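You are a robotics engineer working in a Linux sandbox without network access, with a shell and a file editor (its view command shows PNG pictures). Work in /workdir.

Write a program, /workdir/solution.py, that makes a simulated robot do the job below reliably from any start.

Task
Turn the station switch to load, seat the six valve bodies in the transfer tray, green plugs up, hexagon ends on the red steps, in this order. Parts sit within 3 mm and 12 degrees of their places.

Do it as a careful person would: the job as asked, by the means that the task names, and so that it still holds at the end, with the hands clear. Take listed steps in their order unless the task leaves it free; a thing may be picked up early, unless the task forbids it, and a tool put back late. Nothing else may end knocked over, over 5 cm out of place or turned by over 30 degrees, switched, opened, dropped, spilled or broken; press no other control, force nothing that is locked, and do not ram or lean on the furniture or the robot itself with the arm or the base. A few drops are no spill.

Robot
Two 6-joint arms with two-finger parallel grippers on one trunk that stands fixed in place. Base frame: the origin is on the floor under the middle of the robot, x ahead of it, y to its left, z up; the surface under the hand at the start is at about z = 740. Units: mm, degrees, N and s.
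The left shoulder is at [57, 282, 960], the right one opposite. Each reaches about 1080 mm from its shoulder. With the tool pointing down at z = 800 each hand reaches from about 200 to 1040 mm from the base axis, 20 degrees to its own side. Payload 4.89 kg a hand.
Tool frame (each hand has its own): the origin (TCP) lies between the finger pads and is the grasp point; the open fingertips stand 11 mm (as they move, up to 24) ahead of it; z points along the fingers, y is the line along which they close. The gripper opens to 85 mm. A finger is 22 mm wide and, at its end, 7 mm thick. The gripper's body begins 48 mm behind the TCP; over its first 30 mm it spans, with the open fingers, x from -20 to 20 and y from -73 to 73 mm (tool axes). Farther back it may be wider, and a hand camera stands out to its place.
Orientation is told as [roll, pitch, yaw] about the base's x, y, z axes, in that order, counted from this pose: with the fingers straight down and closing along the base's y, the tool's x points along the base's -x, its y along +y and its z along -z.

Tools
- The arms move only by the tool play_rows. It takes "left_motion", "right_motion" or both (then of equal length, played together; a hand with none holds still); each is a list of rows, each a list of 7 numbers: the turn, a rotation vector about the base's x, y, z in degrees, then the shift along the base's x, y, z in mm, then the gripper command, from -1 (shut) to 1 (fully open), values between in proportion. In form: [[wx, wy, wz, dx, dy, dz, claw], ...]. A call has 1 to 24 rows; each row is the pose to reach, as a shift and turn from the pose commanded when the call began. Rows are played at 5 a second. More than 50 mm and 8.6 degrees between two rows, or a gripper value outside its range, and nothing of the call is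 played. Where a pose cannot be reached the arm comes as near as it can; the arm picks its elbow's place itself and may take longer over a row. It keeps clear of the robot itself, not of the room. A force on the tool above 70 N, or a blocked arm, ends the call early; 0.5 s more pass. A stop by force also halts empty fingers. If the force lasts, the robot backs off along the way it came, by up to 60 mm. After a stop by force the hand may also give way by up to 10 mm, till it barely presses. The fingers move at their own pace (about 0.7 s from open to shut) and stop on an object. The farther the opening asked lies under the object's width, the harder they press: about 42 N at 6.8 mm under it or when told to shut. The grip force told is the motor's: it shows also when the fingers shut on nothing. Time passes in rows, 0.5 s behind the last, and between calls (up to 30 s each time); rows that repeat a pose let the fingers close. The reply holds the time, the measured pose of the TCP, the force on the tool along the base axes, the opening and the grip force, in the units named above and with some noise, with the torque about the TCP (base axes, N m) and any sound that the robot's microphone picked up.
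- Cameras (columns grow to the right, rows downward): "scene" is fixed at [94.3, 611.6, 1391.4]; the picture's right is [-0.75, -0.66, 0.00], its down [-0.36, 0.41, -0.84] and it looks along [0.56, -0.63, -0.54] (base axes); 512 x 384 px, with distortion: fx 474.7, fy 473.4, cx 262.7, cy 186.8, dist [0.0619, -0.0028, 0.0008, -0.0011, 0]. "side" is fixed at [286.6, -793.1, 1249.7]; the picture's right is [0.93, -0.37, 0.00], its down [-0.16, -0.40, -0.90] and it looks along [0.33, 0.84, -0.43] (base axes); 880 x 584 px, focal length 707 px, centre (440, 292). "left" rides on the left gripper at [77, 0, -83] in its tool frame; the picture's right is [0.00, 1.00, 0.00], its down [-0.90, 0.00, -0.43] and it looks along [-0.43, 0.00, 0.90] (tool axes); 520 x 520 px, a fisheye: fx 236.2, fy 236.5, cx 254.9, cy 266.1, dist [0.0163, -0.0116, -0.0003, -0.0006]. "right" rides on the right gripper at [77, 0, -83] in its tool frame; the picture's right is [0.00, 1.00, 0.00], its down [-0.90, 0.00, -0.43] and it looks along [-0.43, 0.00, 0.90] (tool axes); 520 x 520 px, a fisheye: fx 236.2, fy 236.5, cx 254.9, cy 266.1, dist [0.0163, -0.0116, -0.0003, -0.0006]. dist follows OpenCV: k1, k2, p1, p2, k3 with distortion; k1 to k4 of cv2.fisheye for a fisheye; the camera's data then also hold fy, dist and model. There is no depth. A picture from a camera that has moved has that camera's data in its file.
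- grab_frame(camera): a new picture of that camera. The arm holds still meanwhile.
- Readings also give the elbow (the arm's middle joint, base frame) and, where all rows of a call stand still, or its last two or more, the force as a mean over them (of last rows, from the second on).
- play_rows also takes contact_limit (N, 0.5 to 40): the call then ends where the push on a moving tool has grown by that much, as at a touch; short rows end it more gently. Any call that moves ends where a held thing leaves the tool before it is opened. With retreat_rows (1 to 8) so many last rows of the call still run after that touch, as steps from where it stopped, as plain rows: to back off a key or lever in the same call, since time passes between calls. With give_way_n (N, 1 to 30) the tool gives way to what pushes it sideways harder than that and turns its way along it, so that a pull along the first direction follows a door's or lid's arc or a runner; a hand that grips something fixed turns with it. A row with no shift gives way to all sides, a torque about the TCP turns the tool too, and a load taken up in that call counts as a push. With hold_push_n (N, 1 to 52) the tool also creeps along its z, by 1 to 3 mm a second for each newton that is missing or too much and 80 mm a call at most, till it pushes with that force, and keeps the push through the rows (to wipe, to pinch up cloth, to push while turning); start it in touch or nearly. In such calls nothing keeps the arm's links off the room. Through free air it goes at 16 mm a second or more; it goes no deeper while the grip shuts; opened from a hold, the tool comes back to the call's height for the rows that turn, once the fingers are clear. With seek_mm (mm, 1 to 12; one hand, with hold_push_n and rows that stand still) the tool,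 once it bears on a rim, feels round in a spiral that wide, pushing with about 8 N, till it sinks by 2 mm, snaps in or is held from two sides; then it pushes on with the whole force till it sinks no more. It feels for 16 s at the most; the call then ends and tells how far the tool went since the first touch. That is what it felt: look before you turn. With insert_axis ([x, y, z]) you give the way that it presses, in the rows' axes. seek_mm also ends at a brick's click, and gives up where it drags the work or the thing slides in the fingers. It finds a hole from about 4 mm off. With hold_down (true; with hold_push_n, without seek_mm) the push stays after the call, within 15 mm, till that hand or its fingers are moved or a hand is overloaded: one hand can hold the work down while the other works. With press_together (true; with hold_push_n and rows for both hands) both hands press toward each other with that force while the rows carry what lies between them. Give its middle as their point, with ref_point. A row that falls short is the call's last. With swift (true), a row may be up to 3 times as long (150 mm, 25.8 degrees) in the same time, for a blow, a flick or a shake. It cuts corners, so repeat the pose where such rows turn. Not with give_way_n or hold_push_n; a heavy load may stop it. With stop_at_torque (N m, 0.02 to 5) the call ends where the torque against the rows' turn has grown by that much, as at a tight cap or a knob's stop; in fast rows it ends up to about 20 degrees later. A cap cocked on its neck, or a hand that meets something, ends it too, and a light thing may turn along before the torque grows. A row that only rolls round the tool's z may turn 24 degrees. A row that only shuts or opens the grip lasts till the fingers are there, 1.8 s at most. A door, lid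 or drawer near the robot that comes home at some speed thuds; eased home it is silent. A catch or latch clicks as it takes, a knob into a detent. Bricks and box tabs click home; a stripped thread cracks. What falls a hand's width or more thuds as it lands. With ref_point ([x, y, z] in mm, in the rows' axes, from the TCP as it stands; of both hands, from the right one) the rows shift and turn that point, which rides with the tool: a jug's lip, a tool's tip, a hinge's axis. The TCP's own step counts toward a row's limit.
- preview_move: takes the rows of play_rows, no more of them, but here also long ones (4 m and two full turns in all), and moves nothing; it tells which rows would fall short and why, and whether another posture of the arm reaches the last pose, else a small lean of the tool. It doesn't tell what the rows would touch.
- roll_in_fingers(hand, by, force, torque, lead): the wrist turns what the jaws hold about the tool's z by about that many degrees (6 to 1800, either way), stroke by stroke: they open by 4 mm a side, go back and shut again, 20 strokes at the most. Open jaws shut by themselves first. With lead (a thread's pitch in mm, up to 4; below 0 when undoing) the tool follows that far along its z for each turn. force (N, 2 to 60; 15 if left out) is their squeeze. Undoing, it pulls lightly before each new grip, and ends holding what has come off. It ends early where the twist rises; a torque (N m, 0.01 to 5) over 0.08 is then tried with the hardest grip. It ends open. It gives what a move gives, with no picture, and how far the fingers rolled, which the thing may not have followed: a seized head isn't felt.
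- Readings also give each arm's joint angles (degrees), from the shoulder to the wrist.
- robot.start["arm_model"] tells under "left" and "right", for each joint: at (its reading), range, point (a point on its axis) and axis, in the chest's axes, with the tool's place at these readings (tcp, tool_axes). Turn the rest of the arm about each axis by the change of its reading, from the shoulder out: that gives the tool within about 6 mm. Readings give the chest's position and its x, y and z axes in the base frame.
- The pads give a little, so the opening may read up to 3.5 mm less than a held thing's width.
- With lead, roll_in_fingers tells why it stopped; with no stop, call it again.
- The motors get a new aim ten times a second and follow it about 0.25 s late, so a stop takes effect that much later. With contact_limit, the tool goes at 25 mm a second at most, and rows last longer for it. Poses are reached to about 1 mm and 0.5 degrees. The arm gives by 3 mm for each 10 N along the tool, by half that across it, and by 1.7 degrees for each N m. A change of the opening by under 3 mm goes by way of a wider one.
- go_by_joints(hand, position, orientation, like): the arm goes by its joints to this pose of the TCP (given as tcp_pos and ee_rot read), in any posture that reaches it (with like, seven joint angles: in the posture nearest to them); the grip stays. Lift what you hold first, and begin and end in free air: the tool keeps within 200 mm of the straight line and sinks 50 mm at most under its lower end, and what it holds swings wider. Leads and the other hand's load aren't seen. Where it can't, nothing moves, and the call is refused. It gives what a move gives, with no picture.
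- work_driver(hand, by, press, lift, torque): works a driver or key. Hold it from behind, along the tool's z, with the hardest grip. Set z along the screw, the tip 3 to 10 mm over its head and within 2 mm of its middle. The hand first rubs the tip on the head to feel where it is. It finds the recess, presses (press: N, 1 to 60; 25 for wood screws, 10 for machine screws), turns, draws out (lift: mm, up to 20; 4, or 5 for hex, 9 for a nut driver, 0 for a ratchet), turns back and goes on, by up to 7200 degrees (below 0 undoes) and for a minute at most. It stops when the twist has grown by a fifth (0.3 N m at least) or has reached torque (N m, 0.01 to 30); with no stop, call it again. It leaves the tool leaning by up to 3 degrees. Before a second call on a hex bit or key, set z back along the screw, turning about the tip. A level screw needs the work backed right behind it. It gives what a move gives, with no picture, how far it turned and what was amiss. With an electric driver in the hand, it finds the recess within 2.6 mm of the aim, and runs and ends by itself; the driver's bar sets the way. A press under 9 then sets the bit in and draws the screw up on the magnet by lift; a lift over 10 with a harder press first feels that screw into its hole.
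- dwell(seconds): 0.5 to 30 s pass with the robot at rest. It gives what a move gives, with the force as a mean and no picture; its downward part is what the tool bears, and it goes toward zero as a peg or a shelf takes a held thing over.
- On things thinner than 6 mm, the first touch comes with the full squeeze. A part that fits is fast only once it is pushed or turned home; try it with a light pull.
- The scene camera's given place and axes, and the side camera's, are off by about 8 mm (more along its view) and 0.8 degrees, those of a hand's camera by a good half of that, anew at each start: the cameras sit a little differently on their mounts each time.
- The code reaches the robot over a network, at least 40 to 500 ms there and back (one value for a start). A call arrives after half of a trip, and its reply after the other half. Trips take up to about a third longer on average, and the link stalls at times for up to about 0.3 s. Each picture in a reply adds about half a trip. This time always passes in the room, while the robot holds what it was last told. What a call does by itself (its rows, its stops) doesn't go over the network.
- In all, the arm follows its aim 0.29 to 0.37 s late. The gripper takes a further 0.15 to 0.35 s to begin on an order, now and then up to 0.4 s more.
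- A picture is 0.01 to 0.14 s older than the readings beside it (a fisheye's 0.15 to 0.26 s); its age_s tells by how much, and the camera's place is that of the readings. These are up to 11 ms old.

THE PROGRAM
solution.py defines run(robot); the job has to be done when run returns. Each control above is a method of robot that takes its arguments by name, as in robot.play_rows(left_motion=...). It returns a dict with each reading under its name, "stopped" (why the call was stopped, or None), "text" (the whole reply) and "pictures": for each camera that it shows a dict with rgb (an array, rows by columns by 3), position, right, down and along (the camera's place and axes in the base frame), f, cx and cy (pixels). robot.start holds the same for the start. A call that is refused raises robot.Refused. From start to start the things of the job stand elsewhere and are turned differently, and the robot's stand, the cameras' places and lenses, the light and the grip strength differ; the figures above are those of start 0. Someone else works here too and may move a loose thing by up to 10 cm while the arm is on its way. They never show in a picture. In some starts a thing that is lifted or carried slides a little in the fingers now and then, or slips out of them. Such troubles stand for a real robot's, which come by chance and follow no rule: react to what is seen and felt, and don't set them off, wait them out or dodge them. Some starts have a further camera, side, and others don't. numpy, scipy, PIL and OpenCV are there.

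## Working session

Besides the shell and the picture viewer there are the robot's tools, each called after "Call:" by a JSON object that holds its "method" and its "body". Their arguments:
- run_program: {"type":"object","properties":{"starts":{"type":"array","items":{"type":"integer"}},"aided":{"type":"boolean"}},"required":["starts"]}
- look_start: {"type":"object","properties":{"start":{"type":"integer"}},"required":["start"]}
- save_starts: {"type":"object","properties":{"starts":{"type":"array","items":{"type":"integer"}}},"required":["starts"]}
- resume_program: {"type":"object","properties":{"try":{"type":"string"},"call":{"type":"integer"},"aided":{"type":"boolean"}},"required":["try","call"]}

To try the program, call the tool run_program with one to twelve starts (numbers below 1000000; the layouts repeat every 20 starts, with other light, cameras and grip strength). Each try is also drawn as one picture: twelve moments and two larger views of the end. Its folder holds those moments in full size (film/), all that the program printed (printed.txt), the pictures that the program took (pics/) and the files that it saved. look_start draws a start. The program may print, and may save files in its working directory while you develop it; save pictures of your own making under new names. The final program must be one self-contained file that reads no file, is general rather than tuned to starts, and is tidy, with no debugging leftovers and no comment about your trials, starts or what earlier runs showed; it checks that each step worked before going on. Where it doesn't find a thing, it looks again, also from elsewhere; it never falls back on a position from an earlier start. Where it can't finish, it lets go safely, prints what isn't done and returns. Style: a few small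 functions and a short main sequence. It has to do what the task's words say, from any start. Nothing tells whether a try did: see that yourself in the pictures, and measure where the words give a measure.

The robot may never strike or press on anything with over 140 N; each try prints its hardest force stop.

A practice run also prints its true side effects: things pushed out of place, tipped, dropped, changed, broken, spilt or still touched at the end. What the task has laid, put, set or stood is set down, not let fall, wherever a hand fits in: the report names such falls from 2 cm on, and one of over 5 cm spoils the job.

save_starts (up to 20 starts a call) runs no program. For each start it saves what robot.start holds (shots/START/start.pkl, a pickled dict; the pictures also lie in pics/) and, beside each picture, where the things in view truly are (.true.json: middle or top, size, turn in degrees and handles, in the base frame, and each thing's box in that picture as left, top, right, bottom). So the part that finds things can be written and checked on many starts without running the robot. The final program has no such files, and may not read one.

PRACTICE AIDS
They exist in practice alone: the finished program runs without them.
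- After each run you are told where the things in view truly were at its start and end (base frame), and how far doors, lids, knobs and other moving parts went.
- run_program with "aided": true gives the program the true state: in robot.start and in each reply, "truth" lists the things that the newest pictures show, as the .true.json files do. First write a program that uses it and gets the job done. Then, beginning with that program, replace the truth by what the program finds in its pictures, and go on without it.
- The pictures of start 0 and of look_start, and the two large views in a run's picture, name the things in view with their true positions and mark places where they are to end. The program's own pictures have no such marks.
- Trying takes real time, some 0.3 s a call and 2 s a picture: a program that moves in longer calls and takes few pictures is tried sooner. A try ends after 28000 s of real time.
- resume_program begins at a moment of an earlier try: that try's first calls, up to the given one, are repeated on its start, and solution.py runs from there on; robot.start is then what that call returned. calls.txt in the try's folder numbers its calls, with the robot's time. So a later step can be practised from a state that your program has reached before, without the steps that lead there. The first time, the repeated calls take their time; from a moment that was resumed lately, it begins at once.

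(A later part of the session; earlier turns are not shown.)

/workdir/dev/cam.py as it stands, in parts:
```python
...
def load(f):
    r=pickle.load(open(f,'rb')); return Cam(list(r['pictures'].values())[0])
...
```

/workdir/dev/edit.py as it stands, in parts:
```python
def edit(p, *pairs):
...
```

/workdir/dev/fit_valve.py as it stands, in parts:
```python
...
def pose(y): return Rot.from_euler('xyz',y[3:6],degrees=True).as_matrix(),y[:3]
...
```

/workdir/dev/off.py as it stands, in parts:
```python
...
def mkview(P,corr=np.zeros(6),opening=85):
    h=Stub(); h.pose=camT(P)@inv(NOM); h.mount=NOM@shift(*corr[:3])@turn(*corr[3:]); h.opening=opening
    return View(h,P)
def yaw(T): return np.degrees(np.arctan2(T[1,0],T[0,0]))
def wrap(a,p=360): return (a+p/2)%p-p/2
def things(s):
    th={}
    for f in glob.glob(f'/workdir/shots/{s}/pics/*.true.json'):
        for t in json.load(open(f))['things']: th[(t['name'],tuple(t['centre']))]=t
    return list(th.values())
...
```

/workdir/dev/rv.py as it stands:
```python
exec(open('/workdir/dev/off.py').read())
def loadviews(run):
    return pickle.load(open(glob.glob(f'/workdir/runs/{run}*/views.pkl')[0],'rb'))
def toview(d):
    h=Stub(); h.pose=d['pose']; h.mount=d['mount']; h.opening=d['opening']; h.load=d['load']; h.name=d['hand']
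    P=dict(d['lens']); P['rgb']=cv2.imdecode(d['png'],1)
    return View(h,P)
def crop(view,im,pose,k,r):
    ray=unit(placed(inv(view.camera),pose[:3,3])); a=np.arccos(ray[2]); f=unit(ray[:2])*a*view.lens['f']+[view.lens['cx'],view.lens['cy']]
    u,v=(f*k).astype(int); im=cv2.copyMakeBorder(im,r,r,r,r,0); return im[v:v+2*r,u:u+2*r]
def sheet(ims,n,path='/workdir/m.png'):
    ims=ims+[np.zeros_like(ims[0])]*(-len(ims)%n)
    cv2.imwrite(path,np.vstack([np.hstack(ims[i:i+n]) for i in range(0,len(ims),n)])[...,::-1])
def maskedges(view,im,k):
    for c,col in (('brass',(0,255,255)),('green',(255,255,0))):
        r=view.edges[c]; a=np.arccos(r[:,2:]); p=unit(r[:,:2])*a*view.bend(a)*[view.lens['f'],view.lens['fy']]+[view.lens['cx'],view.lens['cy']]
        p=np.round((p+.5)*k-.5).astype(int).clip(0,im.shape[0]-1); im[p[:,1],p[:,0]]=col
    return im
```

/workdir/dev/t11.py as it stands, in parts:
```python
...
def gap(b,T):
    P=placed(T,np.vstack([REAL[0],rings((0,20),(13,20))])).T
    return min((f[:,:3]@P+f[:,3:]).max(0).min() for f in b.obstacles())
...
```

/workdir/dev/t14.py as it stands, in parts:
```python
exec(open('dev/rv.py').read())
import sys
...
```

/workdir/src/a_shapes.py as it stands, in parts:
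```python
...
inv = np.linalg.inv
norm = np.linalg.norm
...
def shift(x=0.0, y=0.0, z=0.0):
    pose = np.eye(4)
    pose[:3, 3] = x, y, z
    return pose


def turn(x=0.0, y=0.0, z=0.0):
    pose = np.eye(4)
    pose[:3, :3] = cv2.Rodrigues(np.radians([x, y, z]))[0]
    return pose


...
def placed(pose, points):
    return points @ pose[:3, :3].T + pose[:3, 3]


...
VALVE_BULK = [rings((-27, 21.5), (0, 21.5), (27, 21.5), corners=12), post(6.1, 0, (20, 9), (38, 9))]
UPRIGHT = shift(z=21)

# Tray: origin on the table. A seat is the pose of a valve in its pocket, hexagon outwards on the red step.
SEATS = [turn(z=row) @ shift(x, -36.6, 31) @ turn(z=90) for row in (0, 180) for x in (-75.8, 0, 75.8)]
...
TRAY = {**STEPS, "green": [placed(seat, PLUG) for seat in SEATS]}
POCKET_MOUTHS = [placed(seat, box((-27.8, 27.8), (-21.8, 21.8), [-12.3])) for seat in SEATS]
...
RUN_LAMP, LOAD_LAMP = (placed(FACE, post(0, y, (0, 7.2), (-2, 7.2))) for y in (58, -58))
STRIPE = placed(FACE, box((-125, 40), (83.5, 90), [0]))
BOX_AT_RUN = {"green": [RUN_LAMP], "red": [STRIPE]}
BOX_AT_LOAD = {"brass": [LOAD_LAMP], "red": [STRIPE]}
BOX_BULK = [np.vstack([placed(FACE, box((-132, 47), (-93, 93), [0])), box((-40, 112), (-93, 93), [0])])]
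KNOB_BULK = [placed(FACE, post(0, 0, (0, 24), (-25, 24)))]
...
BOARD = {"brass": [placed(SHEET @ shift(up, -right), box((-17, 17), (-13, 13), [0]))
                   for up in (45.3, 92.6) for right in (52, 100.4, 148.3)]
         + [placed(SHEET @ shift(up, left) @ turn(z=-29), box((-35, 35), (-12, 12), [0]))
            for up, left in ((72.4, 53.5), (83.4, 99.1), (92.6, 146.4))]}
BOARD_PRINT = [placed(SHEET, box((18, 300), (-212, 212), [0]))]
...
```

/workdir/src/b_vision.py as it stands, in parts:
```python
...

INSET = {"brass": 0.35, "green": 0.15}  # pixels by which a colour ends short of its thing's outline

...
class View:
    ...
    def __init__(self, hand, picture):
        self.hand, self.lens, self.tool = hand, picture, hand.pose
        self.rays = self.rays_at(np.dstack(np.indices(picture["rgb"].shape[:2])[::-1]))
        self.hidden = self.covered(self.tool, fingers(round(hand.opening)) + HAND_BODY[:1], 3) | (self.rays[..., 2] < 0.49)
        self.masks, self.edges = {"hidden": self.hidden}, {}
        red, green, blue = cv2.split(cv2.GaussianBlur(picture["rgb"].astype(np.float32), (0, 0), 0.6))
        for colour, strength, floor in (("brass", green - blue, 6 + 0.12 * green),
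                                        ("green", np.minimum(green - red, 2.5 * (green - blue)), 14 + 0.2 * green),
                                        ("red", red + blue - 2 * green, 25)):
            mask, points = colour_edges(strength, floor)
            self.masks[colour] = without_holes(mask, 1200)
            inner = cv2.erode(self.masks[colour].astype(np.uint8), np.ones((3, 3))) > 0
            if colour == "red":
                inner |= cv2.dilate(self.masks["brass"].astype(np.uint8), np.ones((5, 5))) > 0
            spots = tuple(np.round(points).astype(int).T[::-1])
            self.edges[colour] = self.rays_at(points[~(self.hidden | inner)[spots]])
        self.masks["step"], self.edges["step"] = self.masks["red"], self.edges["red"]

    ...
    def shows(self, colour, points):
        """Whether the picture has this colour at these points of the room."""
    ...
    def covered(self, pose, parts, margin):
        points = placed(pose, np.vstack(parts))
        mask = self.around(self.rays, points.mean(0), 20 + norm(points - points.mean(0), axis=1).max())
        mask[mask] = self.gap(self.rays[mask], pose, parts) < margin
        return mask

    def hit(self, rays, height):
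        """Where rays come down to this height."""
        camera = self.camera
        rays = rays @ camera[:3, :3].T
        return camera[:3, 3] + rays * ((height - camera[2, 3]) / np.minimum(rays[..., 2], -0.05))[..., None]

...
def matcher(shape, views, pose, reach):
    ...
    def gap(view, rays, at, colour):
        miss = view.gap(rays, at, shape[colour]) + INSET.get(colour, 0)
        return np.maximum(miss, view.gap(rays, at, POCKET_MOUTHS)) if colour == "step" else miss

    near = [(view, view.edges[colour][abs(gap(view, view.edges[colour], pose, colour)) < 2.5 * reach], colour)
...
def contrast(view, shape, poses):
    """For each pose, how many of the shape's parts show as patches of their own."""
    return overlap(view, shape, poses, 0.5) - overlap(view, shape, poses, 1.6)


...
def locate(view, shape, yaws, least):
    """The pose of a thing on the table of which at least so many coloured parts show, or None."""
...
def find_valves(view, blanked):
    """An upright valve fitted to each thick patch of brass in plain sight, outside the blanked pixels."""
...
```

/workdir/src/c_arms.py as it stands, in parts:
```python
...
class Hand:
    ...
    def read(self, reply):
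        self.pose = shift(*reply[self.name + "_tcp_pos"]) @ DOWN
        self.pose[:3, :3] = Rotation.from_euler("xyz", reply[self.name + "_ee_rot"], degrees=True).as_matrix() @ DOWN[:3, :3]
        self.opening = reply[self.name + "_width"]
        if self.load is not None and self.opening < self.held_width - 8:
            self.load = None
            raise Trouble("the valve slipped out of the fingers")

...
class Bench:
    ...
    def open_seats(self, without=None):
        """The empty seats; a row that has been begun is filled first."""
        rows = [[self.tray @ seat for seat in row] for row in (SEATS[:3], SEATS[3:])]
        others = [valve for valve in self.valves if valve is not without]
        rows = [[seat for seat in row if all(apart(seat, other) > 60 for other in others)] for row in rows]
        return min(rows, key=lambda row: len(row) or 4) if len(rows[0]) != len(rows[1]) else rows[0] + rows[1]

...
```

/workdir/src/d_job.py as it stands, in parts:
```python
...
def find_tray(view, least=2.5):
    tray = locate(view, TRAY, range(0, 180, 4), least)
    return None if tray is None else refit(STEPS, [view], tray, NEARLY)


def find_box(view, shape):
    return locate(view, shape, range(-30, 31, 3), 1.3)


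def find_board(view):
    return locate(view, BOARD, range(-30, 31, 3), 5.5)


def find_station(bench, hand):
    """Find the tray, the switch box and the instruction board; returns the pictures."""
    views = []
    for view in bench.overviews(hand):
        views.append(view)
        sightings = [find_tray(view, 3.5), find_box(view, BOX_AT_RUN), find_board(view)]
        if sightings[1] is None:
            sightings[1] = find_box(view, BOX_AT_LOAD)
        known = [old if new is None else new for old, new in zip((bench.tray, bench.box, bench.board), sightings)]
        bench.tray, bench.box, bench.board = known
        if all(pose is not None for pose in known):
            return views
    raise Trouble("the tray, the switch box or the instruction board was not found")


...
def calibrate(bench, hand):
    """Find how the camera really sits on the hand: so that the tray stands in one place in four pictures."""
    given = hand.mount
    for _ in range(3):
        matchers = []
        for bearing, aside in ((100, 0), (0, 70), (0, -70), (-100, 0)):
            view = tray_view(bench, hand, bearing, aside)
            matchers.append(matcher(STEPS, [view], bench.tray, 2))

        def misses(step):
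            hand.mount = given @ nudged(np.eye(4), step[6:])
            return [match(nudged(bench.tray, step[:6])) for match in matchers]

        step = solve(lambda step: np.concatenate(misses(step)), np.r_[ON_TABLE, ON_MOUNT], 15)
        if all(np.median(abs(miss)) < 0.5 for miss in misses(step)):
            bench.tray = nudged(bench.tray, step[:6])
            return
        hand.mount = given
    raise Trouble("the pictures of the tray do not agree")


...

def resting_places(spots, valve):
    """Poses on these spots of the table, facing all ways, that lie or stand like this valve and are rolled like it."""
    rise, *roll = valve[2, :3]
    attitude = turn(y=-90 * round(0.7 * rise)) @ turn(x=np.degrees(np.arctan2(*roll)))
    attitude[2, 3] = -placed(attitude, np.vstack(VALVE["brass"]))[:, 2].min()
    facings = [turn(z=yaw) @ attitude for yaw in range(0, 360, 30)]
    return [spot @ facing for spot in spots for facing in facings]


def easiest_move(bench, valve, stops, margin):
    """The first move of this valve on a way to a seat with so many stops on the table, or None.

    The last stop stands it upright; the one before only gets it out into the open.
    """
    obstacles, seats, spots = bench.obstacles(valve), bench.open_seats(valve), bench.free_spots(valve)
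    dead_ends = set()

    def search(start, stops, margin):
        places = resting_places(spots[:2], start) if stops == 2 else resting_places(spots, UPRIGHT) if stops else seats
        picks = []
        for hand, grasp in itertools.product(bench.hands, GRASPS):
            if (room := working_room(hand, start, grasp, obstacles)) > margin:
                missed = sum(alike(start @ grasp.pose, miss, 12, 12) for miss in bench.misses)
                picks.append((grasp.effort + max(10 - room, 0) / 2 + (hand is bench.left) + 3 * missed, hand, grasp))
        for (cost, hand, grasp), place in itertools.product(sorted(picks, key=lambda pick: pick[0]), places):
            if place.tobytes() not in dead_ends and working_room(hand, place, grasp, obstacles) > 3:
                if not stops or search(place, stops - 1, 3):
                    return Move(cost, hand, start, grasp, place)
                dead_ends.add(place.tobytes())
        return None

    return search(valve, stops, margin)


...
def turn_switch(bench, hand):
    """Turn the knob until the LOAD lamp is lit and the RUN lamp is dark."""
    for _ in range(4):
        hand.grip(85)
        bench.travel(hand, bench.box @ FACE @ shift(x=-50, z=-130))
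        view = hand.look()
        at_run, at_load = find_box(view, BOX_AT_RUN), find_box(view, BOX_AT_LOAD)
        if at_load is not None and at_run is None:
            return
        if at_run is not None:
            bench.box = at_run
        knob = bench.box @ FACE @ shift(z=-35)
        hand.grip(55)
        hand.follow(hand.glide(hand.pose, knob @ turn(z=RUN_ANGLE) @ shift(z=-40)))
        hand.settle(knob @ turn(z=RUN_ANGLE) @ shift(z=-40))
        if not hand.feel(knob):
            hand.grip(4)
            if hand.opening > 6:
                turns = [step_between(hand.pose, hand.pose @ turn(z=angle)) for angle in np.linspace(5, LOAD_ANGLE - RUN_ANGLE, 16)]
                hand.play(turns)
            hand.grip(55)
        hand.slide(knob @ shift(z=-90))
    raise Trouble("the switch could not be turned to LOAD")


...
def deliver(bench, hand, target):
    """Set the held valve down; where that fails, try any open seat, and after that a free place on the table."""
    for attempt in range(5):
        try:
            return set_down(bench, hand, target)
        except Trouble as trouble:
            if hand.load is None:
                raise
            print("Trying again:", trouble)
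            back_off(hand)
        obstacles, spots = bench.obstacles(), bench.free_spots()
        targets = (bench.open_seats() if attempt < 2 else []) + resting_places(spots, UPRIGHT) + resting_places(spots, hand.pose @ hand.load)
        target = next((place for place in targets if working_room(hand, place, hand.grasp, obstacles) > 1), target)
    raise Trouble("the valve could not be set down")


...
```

```bash
cd /workdir && cat dev/edit.py dev/t1.py dev/t11.py; cat > dev/e20.py <<'E'
exec(open('dev/edit.py').read())
edit('src/a_shapes.py',
 ('''BOX_AT_RUN = {"green": [RUN_LAMP], "red": [STRIPE]}
BOX_AT_LOAD = {"brass": [LOAD_LAMP], "red": [STRIPE]}
''','''BOX = {"green": [RUN_LAMP], "red": [STRIPE]}
'''),
 ('''UPRIGHT = shift(z=21)
''','''UPRIGHT = shift(z=21)
TOPPLED = [UPRIGHT @ turn(x=roll) for roll in (60, -60, 112, -112)] + [shift(z=27) @ turn(y=pitch) for pitch in (90, -90)]
'''))
edit('src/b_vision.py',
 ('''INSET = {"brass": 0.35, "green": 0.15}''','''INSET = {"brass": 0.35, "green": 0.15, "red": 0.3, "step": 0.3}'''),
 ('''        miss = view.gap(rays, at, shape[colour]) + INSET.get(colour, 0)
        return np.maximum(miss, view.gap(rays, at, POCKET_MOUTHS)) if colour == "step" else miss
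''','''        miss = view.gap(rays, at, shape[colour])
        return INSET[colour] + (np.maximum(miss, view.gap(rays, at, POCKET_MOUTHS)) if colour == "step" else miss)
'''),
 ('''        self.masks, self.edges = {"hidden": self.hidden}, {}
''','''        self.masks, self.edges = {"hidden": self.hidden, "light": picture["rgb"].max(2)}, {}
'''))
edit('src/d_job.py',
 ('''def find_box(view, shape):
    return locate(view, shape, range(-30, 31, 3), 1.3)
''','''def find_box(view):
    return locate(view, BOX, range(-30, 31, 3), 1.3)
'''),
 ('''        sightings = [find_tray(view, 3.5), find_box(view, BOX_AT_RUN), find_board(view)]
        if sightings[1] is None:
            sightings[1] = find_box(view, BOX_AT_LOAD)
''','''        sightings = find_tray(view, 3.5), find_box(view), find_board(view)
'''),
 ('np.median(abs(miss)) < 0.5','np.median(abs(miss)) < 0.6'),
 (('''def resting_places(spots, valve):''','''def easiest_move'''),
 '''def resting_places(spots, attitudes):
    return [spot @ turn(z=yaw) @ attitude for attitude in attitudes for spot in spots for yaw in range(0, 360, 30)]


def nearest_rests(valve):
    """The two ways of lying on the table that differ least from how this valve lies."""
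    return sorted([UPRIGHT] + TOPPLED, key=lambda attitude: -attitude[2, :3] @ valve[2, :3])[:2]


'''),
 ('''        places = resting_places(spots[:2], start) if stops == 2 else resting_places(spots, UPRIGHT) if stops else seats
''','''        places = (seats, resting_places(spots, [UPRIGHT]), resting_places(spots[:2], nearest_rests(start)))[stops]
'''),
 ('''        targets = (bench.open_seats() if attempt < 2 else []) + resting_places(spots, UPRIGHT) + resting_places(spots, hand.pose @ hand.load)
''','''        targets = bench.open_seats() if attempt < 2 else []
        targets += resting_places(spots, [UPRIGHT] + nearest_rests(hand.pose @ hand.load))
'''),
 ('''        at_run, at_load = find_box(view, BOX_AT_RUN), find_box(view, BOX_AT_LOAD)
        if at_load is not None and at_run is None:
            return
        if at_run is not None:
            bench.box = at_run
''','''        run_lamp, load_lamp = (view.shows("light", placed(bench.box, lamp)).mean() for lamp in (RUN_LAMP, LOAD_LAMP))
        if load_lamp > 1.5 * run_lamp:
            return
        if (seen := find_box(view)) is not None:
            bench.box = seen
'''))
E
python3 dev/e20.py; grep -n "def easiest_move" -B8 src/d_job.py
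```

```text
def edit(p, *pairs):
    s=open(p).read()
    for a,b in pairs:
        if isinstance(a,tuple):
            i=s.index(a[0]); j=s.index(a[1],i) if a[1] else len(s); s=s[:i]+b+s[j:]
        else:
            assert a in s,(p,a); s=s.replace(a,b)
    open(p,'w').write(s)
exec(open('dev/off.py').read())
for s in range(20):
    st=pickle.load(open(f'shots/{s}/start.pkl','rb')); th=things(s)
    for c in('right','left'):
        t0=time.time(); v=mkview(st['pictures'][c]); t1=time.time()
        T=locate(v,TRAY_MARKS,range(0,180,5),0); B=locate(v,BOX_AT_RUN,range(-30,31,3),0); L=locate(v,BOARD,range(-30,31,3),0); t2=time.time()
        tt=[t for t in th if 'tray' in t['name']][0]; sw=[t for t in th if 'switch' in t['name']][0]
        o=f'{s} {c[0]} '
        cs=lambda S,P: f' [{contrast(v,S,P[None])[0]:.1f}]'
        o+='tray '+('--' if T is None else f"{(T[:2,3]-tt['centre'][:2]).round()} {wrap(yaw(T)-tt['yaw'],180):.1f}"+cs(TRAY_MARKS,T))
        o+=' box '+('--' if B is None else f"{(B[:2,3]-sw['pivot'][:2]).round()} {yaw(B):.1f}"+cs(BOX_AT_RUN,B))
        o+=' board '+('--' if L is None else f"{L[:2,3].round()} {yaw(L):.1f}"+cs(BOARD,L))
        if c=='right':
            bl=np.zeros_like(v.hidden) if L is None or contrast(v,BOARD,L[None])[0]<4 else v.covered(L,BOARD_PRINT,2)
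            F=find_valves(v,bl); V=[t for t in th if 'valve' in t['name']]
            o+=' |'
            for f in F:
                t=min(V,key=lambda t:norm(f.pose[:2,3]-t['centre'][:2]))
                o+=f" {f.score:.2f}:{norm(f.pose[:2,3]-t['centre'][:2]):.0f}/{wrap(yaw(f.pose)-t['yaw']):.0f}"+('' if f.pose[2,2]>.9 else 'T')
        print(o,f'({t1-t0:.1f} {t2-t1:.1f} {time.time()-t2:.1f})')
import sys; sys.argv.append('x'); exec(open('dev/t4.py').read())
from multiprocessing import Pool
import copy
AT_REST = [UPRIGHT @ turn(x=roll) for roll in (0, 112, -112, 60, -60)] + [shift(z=27) @ turn(y=end) for end in (90, -90)]
B=[mkbench(s) for s in range(20)]
REAL=[np.vstack(VALVE['brass'])]
def gap(b,T):
    P=placed(T,np.vstack([REAL[0],rings((0,20),(13,20))])).T
    return min((f[:,:3]@P+f[:,3:]).max(0).min() for f in b.obstacles())
ONTRAY=[]
for r in glob.glob('runs/01[2-9]*/views.pkl')+glob.glob('runs/0[2-9]*/views.pkl'):
    for d in pickle.load(open(r,'rb')):
        if 'search' in d and d['search'][2][0]>.6:
            L=inv(d['tray'])@d['search'][2][1]
            if abs(L[0,3])<135 and abs(L[1,3])<95 and not any(alike(L,o,4,10) for o in ONTRAY): ONTRAY.append(L)
def case(k):
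    rng=np.random.default_rng(k); b=copy.copy(B[k%20]); b.loose=[]; b.misses=[]; b.unclear=[]; b.seated=[b.tray@s for s in SEATS]
    kind=('free','touch','pair','tray')[k//20%4]
    if kind=='tray':
        L=ONTRAY[rng.integers(len(ONTRAY))]; near=min(SEATS,key=lambda s:apart(s,L)); n=rng.integers(6)
        T=b.tray@SEATS[n]@inv(near)@L if apart(near,L)<30 else b.tray@L
        b.seated.remove if 0 else None
        b.seated.sort(key=lambda s:apart(s,T)); b.seated.pop(0); b.loose=[T]
    else:
        for j in range(2 if kind=='pair' else 1):
            b.seated.pop(rng.integers(len(b.seated)))
            while 1:
                c=b.loose[0][:2,3]+rng.normal(0,45,2) if j else (rng.uniform(400,1020),rng.uniform(-560,420))
                T=shift(*c,740)@turn(z=rng.uniform(0,360))@AT_REST[rng.choice(7,p=[.2,.25,.25,.1,.1,.05,.05])]
                g=gap(b,T); lb=(inv(b.board)@T)[:3,3]; lx=(inv(b.box)@T)[:3,3]
                if (lb[0]>30 and abs(lb[1])<215) or (lx[0]>60 and abs(lx[1])<95): continue
                if g>0 and (g<4 or kind=='free' or (kind=='pair' and not j and g<60)): break
            b.loose.append(T)
    d=' '.join(f"({v[0,3]:.0f},{v[1,3]:.0f},{v[2,3]:.0f} y{yaw(v):.0f} t{np.degrees(np.arccos(np.clip(v[2,2],-1,1))):.0f} board{(inv(b.board)@v)[:2,3].round()} box{(inv(b.box)@v)[:2,3].round()} tray{(inv(b.tray)@v)[:2,3].round()})" for v in b.loose)
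    return kind,k,d,simulate(b,True)
if __name__=='__main__':
    with Pool(2) as p: R=p.map(case,range(int(sys.argv[1])),2)
    for kind in('free','touch','pair','tray'):
        r=[x for x in R if x[0]==kind]; bad=[x for x in r if 'TROUBLE' in x[3]]
        print(kind,len(r),'bad',len(bad),'moves',np.mean([x[3].count('|') for x in r]).round(2),'max s',max(int(x[3].split()[-1][:-1]) for x in r))
        for x in bad[:7]: print('  ',*x[1:])
170-    return [spot @ turn(z=yaw) @ attitude for attitude in attitudes for spot in spots for yaw in range(0, 360, 30)]
171-
172-
173-def nearest_rests(valve):
174-    """The two ways of lying on the table that differ least from how this valve lies."""
175-    return sorted([UPRIGHT] + TOPPLED, key=lambda attitude: -attitude[2, :3] @ valve[2, :3])[:2]
176-
177-
178:def easiest_move(bench, valve, stops, margin):
```

Call:
{"method": "save_starts", "body": {"starts": [20,21,22,23,24,25,26,27,28,29,30,31,32,33,34,35,36,37,38,39]}}

```text
shots/20: start.pkl, pics/000_scene.true.json, pics/000_right.true.json, pics/000_left.true.json, pics/000_side.true.json
shots/21: start.pkl, pics/000_scene.true.json, pics/000_right.true.json, pics/000_left.true.json, pics/000_side.true.json
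shots/22: start.pkl, pics/000_scene.true.json, pics/000_right.true.json, pics/000_left.true.json, pics/000_side.true.json
shots/23: start.pkl, pics/000_scene.true.json, pics/000_right.true.json, pics/000_left.true.json, pics/000_side.true.json
shots/24: start.pkl, pics/000_scene.true.json, pics/000_right.true.json, pics/000_left.true.json, pics/000_side.true.json
shots/25: start.pkl, pics/000_scene.true.json, pics/000_right.true.json, pics/000_left.true.json, pics/000_side.true.json
shots/26: start.pkl, pics/000_scene.true.json, pics/000_right.true.json, pics/000_left.true.json, pics/000_side.true.json
shots/27: start.pkl, pics/000_scene.true.json, pics/000_right.true.json, pics/000_left.true.json, pics/000_side.true.json
shots/28: start.pkl, pics/000_scene.true.json, pics/000_right.true.json, pics/000_left.true.json, pics/000_side.true.json
shots/29: start.pkl, pics/000_scene.true.json, pics/000_right.true.json, pics/000_left.true.json, pics/000_side.true.json
shots/30: start.pkl, pics/000_scene.true.json, pics/000_right.true.json, pics/000_left.true.json, pics/000_side.true.json
shots/31: start.pkl, pics/000_scene.true.json, pics/000_right.true.json, pics/000_left.true.json, pics/000_side.true.json
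shots/32: start.pkl, pics/000_scene.true.json, pics/000_right.true.json, pics/000_left.true.json, pics/000_side.true.json
shots/33: start.pkl, pics/000_scene.true.json, pics/000_right.true.json, pics/000_left.true.json, pics/000_side.true.json
shots/34: start.pkl, pics/000_scene.true.json, pics/000_right.true.json, pics/000_left.true.json, pics/000_side.true.json
shots/35: start.pkl, pics/000_scene.true.json, pics/000_right.true.json, pics/000_left.true.json, pics/000_side.true.json
shots/36: start.pkl, pics/000_scene.true.json, pics/000_right.true.json, pics/000_left.true.json, pics/000_side.true.json
shots/37: start.pkl, pics/000_scene.true.json, pics/000_right.true.json, pics/000_left.true.json, pics/000_side.true.json
shots/38: start.pkl, pics/000_scene.true.json, pics/000_right.true.json, pics/000_left.true.json, pics/000_side.true.json
shots/39: start.pkl, pics/000_scene.true.json, pics/000_right.true.json, pics/000_left.true.json, pics/000_side.true.json
```

Call:
{"method": "save_starts", "body": {"starts": [40,41,42,43,44,45,46,47,48,49,50,51,52,53,54,55,56,57,58,59]}}

```text
shots/40: start.pkl, pics/000_scene.true.json, pics/000_right.true.json, pics/000_left.true.json, pics/000_side.true.json
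shots/41: start.pkl, pics/000_scene.true.json, pics/000_right.true.json, pics/000_left.true.json, pics/000_side.true.json
shots/42: start.pkl, pics/000_scene.true.json, pics/000_right.true.json, pics/000_left.true.json, pics/000_side.true.json
shots/43: start.pkl, pics/000_scene.true.json, pics/000_right.true.json, pics/000_left.true.json, pics/000_side.true.json
shots/44: start.pkl, pics/000_scene.true.json, pics/000_right.true.json, pics/000_left.true.json, pics/000_side.true.json
shots/45: start.pkl, pics/000_scene.true.json, pics/000_right.true.json, pics/000_left.true.json, pics/000_side.true.json
shots/46: start.pkl, pics/000_scene.true.json, pics/000_right.true.json, pics/000_left.true.json, pics/000_side.true.json
shots/47: start.pkl, pics/000_scene.true.json, pics/000_right.true.json, pics/000_left.true.json, pics/000_side.true.json
shots/48: start.pkl, pics/000_scene.true.json, pics/000_right.true.json, pics/000_left.true.json, pics/000_side.true.json
shots/49: start.pkl, pics/000_scene.true.json, pics/000_right.true.json, pics/000_left.true.json, pics/000_side.true.json
shots/50: start.pkl, pics/000_scene.true.json, pics/000_right.true.json, pics/000_left.true.json, pics/000_side.true.json
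shots/51: start.pkl, pics/000_scene.true.json, pics/000_right.true.json, pics/000_left.true.json, pics/000_side.true.json
shots/52: start.pkl, pics/000_scene.true.json, pics/000_right.true.json, pics/000_left.true.json, pics/000_side.true.json
shots/53: start.pkl, pics/000_scene.true.json, pics/000_right.true.json, pics/000_left.true.json, pics/000_side.true.json
shots/54: start.pkl, pics/000_scene.true.json, pics/000_right.true.json, pics/000_left.true.json, pics/000_side.true.json
shots/55: start.pkl, pics/000_scene.true.json, pics/000_right.true.json, pics/000_left.true.json, pics/000_side.true.json
shots/56: start.pkl, pics/000_scene.true.json, pics/000_right.true.json, pics/000_left.true.json, pics/000_side.true.json
shots/57: start.pkl, pics/000_scene.true.json, pics/000_right.true.json, pics/000_left.true.json, pics/000_side.true.json
shots/58: start.pkl, pics/000_scene.true.json, pics/000_right.true.json, pics/000_left.true.json, pics/000_side.true.json
shots/59: start.pkl, pics/000_scene.true.json, pics/000_right.true.json, pics/000_left.true.json, pics/000_side.true.json
```

Call:
{"method": "save_starts", "body": {"starts": [60,61,62,63,64,65,66,67,68,69,70,71,72,73,74,75,76,77,78,79]}}

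```text
shots/60: start.pkl, pics/000_scene.true.json, pics/000_right.true.json, pics/000_left.true.json, pics/000_side.true.json
shots/61: start.pkl, pics/000_scene.true.json, pics/000_right.true.json, pics/000_left.true.json, pics/000_side.true.json
shots/62: start.pkl, pics/000_scene.true.json, pics/000_right.true.json, pics/000_left.true.json, pics/000_side.true.json
shots/63: start.pkl, pics/000_scene.true.json, pics/000_right.true.json, pics/000_left.true.json, pics/000_side.true.json
shots/64: start.pkl, pics/000_scene.true.json, pics/000_right.true.json, pics/000_left.true.json, pics/000_side.true.json
shots/65: start.pkl, pics/000_scene.true.json, pics/000_right.true.json, pics/000_left.true.json, pics/000_side.true.json
shots/66: start.pkl, pics/000_scene.true.json, pics/000_right.true.json, pics/000_left.true.json, pics/000_side.true.json
shots/67: start.pkl, pics/000_scene.true.json, pics/000_right.true.json, pics/000_left.true.json, pics/000_side.true.json
shots/68: start.pkl, pics/000_scene.true.json, pics/000_right.true.json, pics/000_left.true.json, pics/000_side.true.json
shots/69: start.pkl, pics/000_scene.true.json, pics/000_right.true.json, pics/000_left.true.json, pics/000_side.true.json
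shots/70: start.pkl, pics/000_scene.true.json, pics/000_right.true.json, pics/000_left.true.json, pics/000_side.true.json
shots/71: start.pkl, pics/000_scene.true.json, pics/000_right.true.json, pics/000_left.true.json, pics/000_side.true.json
shots/72: start.pkl, pics/000_scene.true.json, pics/000_right.true.json, pics/000_left.true.json, pics/000_side.true.json
shots/73: start.pkl, pics/000_scene.true.json, pics/000_right.true.json, pics/000_left.true.json, pics/000_side.true.json
shots/74: start.pkl, pics/000_scene.true.json, pics/000_right.true.json, pics/000_left.true.json, pics/000_side.true.json
shots/75: start.pkl, pics/000_scene.true.json, pics/000_right.true.json, pics/000_left.true.json, pics/000_side.true.json
shots/76: start.pkl, pics/000_scene.true.json, pics/000_right.true.json, pics/000_left.true.json, pics/000_side.true.json
shots/77: start.pkl, pics/000_scene.true.json, pics/000_right.true.json, pics/000_left.true.json, pics/000_side.true.json
shots/78: start.pkl, pics/000_scene.true.json, pics/000_right.true.json, pics/000_left.true.json, pics/000_side.true.json
shots/79: start.pkl, pics/000_scene.true.json, pics/000_right.true.json, pics/000_left.true.json, pics/000_side.true.json
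```

Call:
{"method": "save_starts", "body": {"starts": [80,81,82,83,84,85,86,87,88,89,90,91,92,93,94,95,96,97,98,99]}}

```text
shots/80: start.pkl, pics/000_scene.true.json, pics/000_right.true.json, pics/000_left.true.json, pics/000_side.true.json
shots/81: start.pkl, pics/000_scene.true.json, pics/000_right.true.json, pics/000_left.true.json, pics/000_side.true.json
shots/82: start.pkl, pics/000_scene.true.json, pics/000_right.true.json, pics/000_left.true.json, pics/000_side.true.json
shots/83: start.pkl, pics/000_scene.true.json, pics/000_right.true.json, pics/000_left.true.json, pics/000_side.true.json
shots/84: start.pkl, pics/000_scene.true.json, pics/000_right.true.json, pics/000_left.true.json, pics/000_side.true.json
shots/85: start.pkl, pics/000_scene.true.json, pics/000_right.true.json, pics/000_left.true.json, pics/000_side.true.json
shots/86: start.pkl, pics/000_scene.true.json, pics/000_right.true.json, pics/000_left.true.json, pics/000_side.true.json
shots/87: start.pkl, pics/000_scene.true.json, pics/000_right.true.json, pics/000_left.true.json, pics/000_side.true.json
shots/88: start.pkl, pics/000_scene.true.json, pics/000_right.true.json, pics/000_left.true.json, pics/000_side.true.json
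shots/89: start.pkl, pics/000_scene.true.json, pics/000_right.true.json, pics/000_left.true.json, pics/000_side.true.json
shots/90: start.pkl, pics/000_scene.true.json, pics/000_right.true.json, pics/000_left.true.json, pics/000_side.true.json
shots/91: start.pkl, pics/000_scene.true.json, pics/000_right.true.json, pics/000_left.true.json, pics/000_side.true.json
shots/92: start.pkl, pics/000_scene.true.json, pics/000_right.true.json, pics/000_left.true.json, pics/000_side.true.json
shots/93: start.pkl, pics/000_scene.true.json, pics/000_right.true.json, pics/000_left.true.json, pics/000_side.true.json
shots/94: start.pkl, pics/000_scene.true.json, pics/000_right.true.json, pics/000_left.true.json, pics/000_side.true.json
shots/95: start.pkl, pics/000_scene.true.json, pics/000_right.true.json, pics/000_left.true.json, pics/000_side.true.json
shots/96: start.pkl, pics/000_scene.true.json, pics/000_right.true.json, pics/000_left.true.json, pics/000_side.true.json
shots/97: start.pkl, pics/000_scene.true.json, pics/000_right.true.json, pics/000_left.true.json, pics/000_side.true.json
shots/98: start.pkl, pics/000_scene.true.json, pics/000_right.true.json, pics/000_left.true.json, pics/000_side.true.json
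shots/99: start.pkl, pics/000_scene.true.json, pics/000_right.true.json, pics/000_left.true.json, pics/000_side.true.json
```

```bash
cd /workdir && cat > dev/t15.py <<'E'
exec(open('dev/off.py').read())
from multiprocessing import Pool
def one(a):
    s,c=a
    st=pickle.load(open(f'shots/{s}/start.pkl','rb')); th=things(s)
    v=mkview(st['pictures'][c]); rgb=v.lens['rgb']
    T=locate(v,TRAY,range(0,180,4),0); B=locate(v,BOX,range(-30,31,3),0); L=locate(v,BOARD,range(-30,31,3),0)
    tt=[t for t in th if 'tray' in t['name']][0]; sw=[t for t in th if 'switch' in t['name']][0]
    cs=lambda S,P: -9 if P is None else contrast(v,S,P[None])[0]
    r=dict(s=s,c=c,table=np.median(rgb[120:220,200:320].reshape(-1,3),0),tray=cs(TRAY,T),box=cs(BOX,B),board=cs(BOARD,L),
      terr=99 if T is None else norm(T[:2,3]-tt['centre'][:2]), berr=99 if B is None else norm(B[:2,3]-sw['pivot'][:2]))
    r['frac']=[v.masks[k][~v.hidden].mean() for k in('brass','green','red')]
    r['v']=[]
    if c=='right':
        bl=np.zeros_like(v.hidden) if r['board']<4 else v.covered(L,BOARD_PRINT,2)
        F=find_valves(v,bl); V=[t for t in th if 'valve' in t['name']]
        for f in F:
            t=min(V,key=lambda t:norm(f.pose[:2,3]-t['centre'][:2]))
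            r['v'].append((round(f.score,2),round(norm(f.pose[:2,3]-t['centre'][:2])),round(wrap(yaw(f.pose)-t['yaw']))))
    return r
if __name__=='__main__':
    with Pool(2) as p: R=p.map(one,[(s,c) for s in range(100) for c in('left','right')])
    pickle.dump(R,open('dev/t15.pkl','wb'))
E
time python3 dev/t15.py; cat > dev/t16.py <<'E'
import pickle,numpy as np
np.set_printoptions(precision=2,suppress=True,linewidth=170)
R=pickle.load(open('dev/t15.pkl','rb'))
for c in('left','right'):
    Q=[r for r in R if r['c']==c]; T=np.array([r['table'] for r in Q])
    print(c,'table',np.percentile(T[:,1],[0,5,50,95,100]),'g-b',np.percentile((T[:,1]-T[:,2])/T[:,1],[0,5,50,95,100]),'g-r',np.percentile((T[:,1]-T[:,0])/T[:,1],[0,5,50,95,100]))
    for k in('tray','box','board','terr','berr'): print('  ',k,np.percentile([r[k] for r in Q],[0,2,5,25,50,95,100]))
    print('   frac',np.percentile([r['frac'] for r in Q],[0,50,95,100],0).T*100)
Q=[r for r in R if r['c']=='right']
print('valves',sum(len(r['v']) for r in Q),'clear',sum(v[0]>.7 for r in Q for v in r['v']),'wrong',[(r['s'],v) for r in Q for v in r['v'] if v[0]>.7 and (v[1]>20 or abs(v[2])>20)])
print([(r['s'],r['v']) for r in Q if sum(v[0]>.7 for v in r['v'])<len(r['v'])-1 or len(r['v'])>6])
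for key,f in (('bright',lambda r:-r['table'][1]),('dark',lambda r:r['table'][1]),('yellow',lambda r:-(r['table'][1]-r['table'][2])/r['table'][1]),('blue',lambda r:(r['table'][1]-r['table'][2])/r['table'][1]),('green',lambda r:-(r['table'][1]-r['table'][0])/r['table'][1])):
    print(key,[(r['s'],r['c'],r['table']) for r in sorted(R,key=f)[:4]])
E
python3 dev/t16.py
```

```text
left table [132.   151.85 184.   217.3  253.  ] g-b [-0.08 -0.07 -0.02  0.03  0.07] g-r [-0.06  0.04  0.09  0.15  0.18]
   tray [2.62 3.24 3.75 4.75 5.75 6.   6.  ]
   box [0.83 1.   1.   1.5  1.96 2.   2.  ]
   board [-9.    1.73  2.74  3.75  4.62  8.    8.75]
   terr [ 0.4   0.7   1.31  3.77  5.52 10.16 12.16]
   berr [  1.27   1.9    2.3    4.05   6.15 530.53 754.13]
   frac [[1.77 4.03 5.72 6.24]
 [0.06 0.12 0.19 0.21]
 [0.12 0.53 0.79 0.94]]
right table [137.   148.   178.5  211.15 238.  ] g-b [-0.1  -0.08 -0.02  0.03  0.08] g-r [0.01 0.04 0.1  0.17 0.28]
   tray [2.62 3.   3.25 4.34 4.62 6.   6.  ]
   box [0.67 0.92 1.   1.31 1.5  1.83 1.92]
   board [2.   3.5  3.99 6.   6.5  8.52 9.  ]
   terr [ 0.76  1.3   1.43  3.45  6.46 13.71 78.87]
   berr [  1.44   2.41   2.8    7.55  12.36 605.33 767.49]
   frac [[1.08 3.7  4.6  5.08]
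 [0.04 0.3  0.42 0.45]
 [0.08 0.34 0.5  0.57]]
valves 496 clear 463 wrong []
[(8, [(0, 6, -104), (np.float64(0.85), 4, 2), (np.float64(0.85), 4, -1), (0, 9, -38), (0, 12, 59)]), (14, [(0, 4, -94), (0, 10, 24), (np.float64(0.78), 4, 1), (np.float64(0.8), 5, -3)]), (29, [(0, 3, -90), (0, 10, -14), (np.float64(0.74), 3, -1), (np.float64(0.83), 2, 0)]), (58, [(0, 6, -5), (np.float64(0.79), 4, 0), (np.float64(0.77), 5, -3), (np.float64(0.78), 6, 3), (0, 6, 33)]), (60, [(np.float64(0.86), 11, -1), (np.float64(0.86), 9, -1), (0, 7, 99), (np.float64(0.83), 10, 0), (np.float64(0.82), 7, -1), (0, 2, 158)]), (65, [(0, 9, 35), (0, 19, -81), (np.float64(0.81), 9, -1), (np.float64(0.85), 10, -2), (np.float64(0.84), 10, 1)]), (87, [(np.float64(0.79), 11, -3), (np.float64(0.75), 9, 0), (0, 8, -4), (0, 11, -132)])]
bright [(2, 'left', array([245., 253., 254.])), (33, 'right', array([225., 238., 238.])), (31, 'left', array([238., 237., 239.])), (30, 'right', array([214., 236., 241.]))]
dark [(91, 'left', array([114., 132., 136.])), (95, 'left', array([119., 132., 133.])), (61, 'left', array([115., 135., 136.])), (21, 'right', array([129., 137., 133.]))]
yellow [(69, 'right', array([183., 186., 172.])), (42, 'left', array([185., 175., 162.])), (89, 'right', array([181., 183., 170.])), (97, 'right', array([141., 148., 141.]))]
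blue [(77, 'right', array([150., 187., 205.])), (52, 'right', array([138., 167., 182.])), (46, 'right', array([202., 229., 249.])), (72, 'right', array([154., 175., 190.]))]
green [(18, 'right', array([147., 204., 217.])), (82, 'right', array([117., 159., 168.])), (77, 'right', array([150., 187., 205.])), (99, 'right', array([129., 159., 172.]))]
real	2m43.529s
user	5m6.632s
sys	0m9.636s
```

```bash
cd /workdir && cat > dev/t17.py <<'E'
exec(open('dev/rv.py').read())
ims=[]
for a in sys.argv[1:]:
    s,c=int(a[:-1]),dict(l='left',r='right')[a[-1]]
    st=pickle.load(open(f'shots/{s}/start.pkl','rb')); v=mkview(st['pictures'][c]); im=v.lens['rgb'].copy()
    m=im//3
    for k,col in(('brass',(255,200,0)),('green',(0,255,0)),('red',(255,0,0))): m[v.masks[k]]=col
    im=np.vstack([im[90:370],m[90:370]]); cv2.putText(im,a,(5,20),0,.7,(255,255,0),2); ims.append(im)
sheet(ims,4)
E
python3 dev/t17.py 69r 42l 77r 18r 91l 33r 29r 65r
```

```text
(no output)
```

View /workdir/m.png

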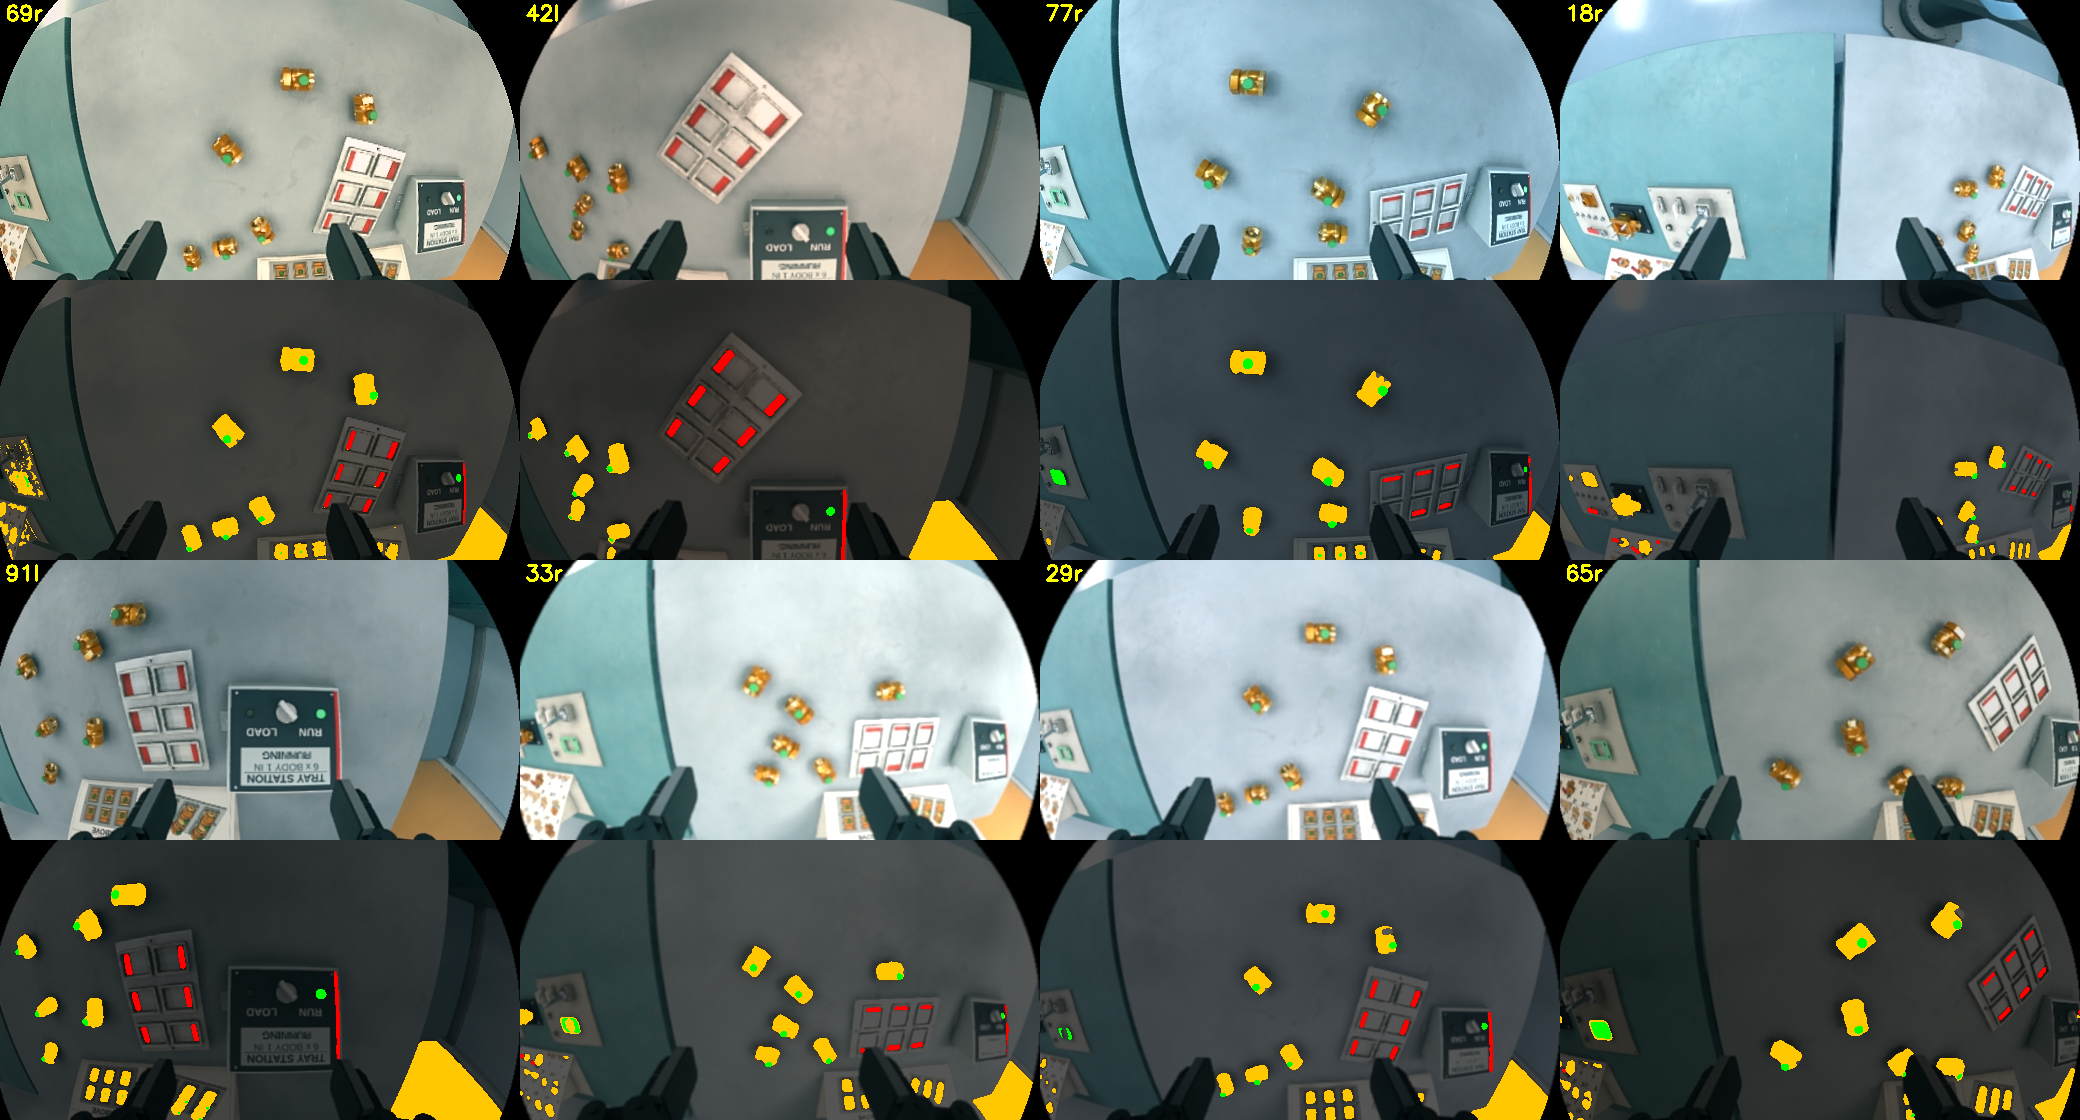

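```bash
cd /workdir && cat > dev/t18.py <<'E'
exec(open('dev/off.py').read())
from multiprocessing import Pool
def one(a):
    s,c=a
    st=pickle.load(open(f'shots/{s}/start.pkl','rb')); th=things(s); v=mkview(st['pictures'][c]); rgb=cv2.GaussianBlur(v.lens['rgb'].astype(np.float32),(0,0),.6)
    r,g,b=cv2.split(rgb); sp=v.hit(v.rays,750); tt=[t for t in th if 'tray' in t['name']][0]
    T=shift(*tt['centre'][:2],740)@turn(z=tt['yaw']); L=placed(inv(T),sp)
    far=cv2.dilate(((r-g>40)|(g-b>45)|v.hidden).astype(np.uint8),np.ones((7,7)))==0
    tray=(abs(L[...,0])<110)&(abs(L[...,1])<70)&far
    table=(abs(sp[...,0]-560)<200)&(abs(sp[...,1]+50)<400)&far
    L0=locate(v,BOARD,range(-30,31,3),3); board=far&v.covered(L0,BOARD_PRINT,-4) if L0 is not None else tray
    q=lambda x,m: np.percentile(x[m],97) if m.sum()>50 else -99
    br=(g-b)-(6+.12*g); rd=r+b-2*g-25
    return s,c=='left',q(br,tray),q(br,table),q(br,board),q(rd,tray),q(rd,table),q(rd,board),np.median((g/(b+1))[~v.hidden])
if __name__=='__main__':
    with Pool(2) as p: R=np.array(p.map(one,[(s,c) for s in range(100) for c in('left','right')]))
    print(np.percentile(R[:,2:],[50,90,97,100],0))
    for k in range(2,8): print(R[np.argsort(-R[:,k])[:4]][:,[0,1,k,8]].round(2).tolist())
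E
time python3 dev/t18.py
```

```text
[[-17.62 -23.73 -12.18 -30.46 -34.83 -31.12   0.97]
 [-11.7  -16.74   5.83 -24.5  -27.81 -24.3    1.02]
 [ -9.07 -14.07  17.31 -21.4  -25.45 -23.21   1.03]
 [ -3.26  -9.14  21.41 -15.48 -19.3  -15.41   1.07]]
[[69.0, 0.0, -3.26, 1.07], [89.0, 0.0, -4.97, 1.07], [97.0, 0.0, -5.92, 1.04], [42.0, 1.0, -6.1, 1.06]]
[[42.0, 1.0, -9.14, 1.06], [69.0, 0.0, -10.99, 1.07], [89.0, 0.0, -11.95, 1.07], [97.0, 0.0, -12.22, 1.04]]
[[84.0, 0.0, 21.41, 0.95], [22.0, 0.0, 20.98, 0.95], [86.0, 0.0, 19.99, 0.92], [34.0, 0.0, 18.91, 0.94]]
[[20.0, 1.0, -15.48, 0.93], [60.0, 0.0, -19.81, 0.96], [86.0, 0.0, -20.43, 0.92], [88.0, 0.0, -20.5, 0.95]]
[[20.0, 1.0, -19.3, 0.93], [31.0, 1.0, -20.97, 0.99], [60.0, 0.0, -23.0, 0.96], [27.0, 0.0, -24.55, 1.02]]
[[20.0, 1.0, -15.41, 0.93], [94.0, 1.0, -20.26, 1.0], [31.0, 1.0, -21.0, 0.99], [31.0, 0.0, -21.01, 1.01]]
real	1m4.462s
user	1m55.979s
sys	0m9.030s
```

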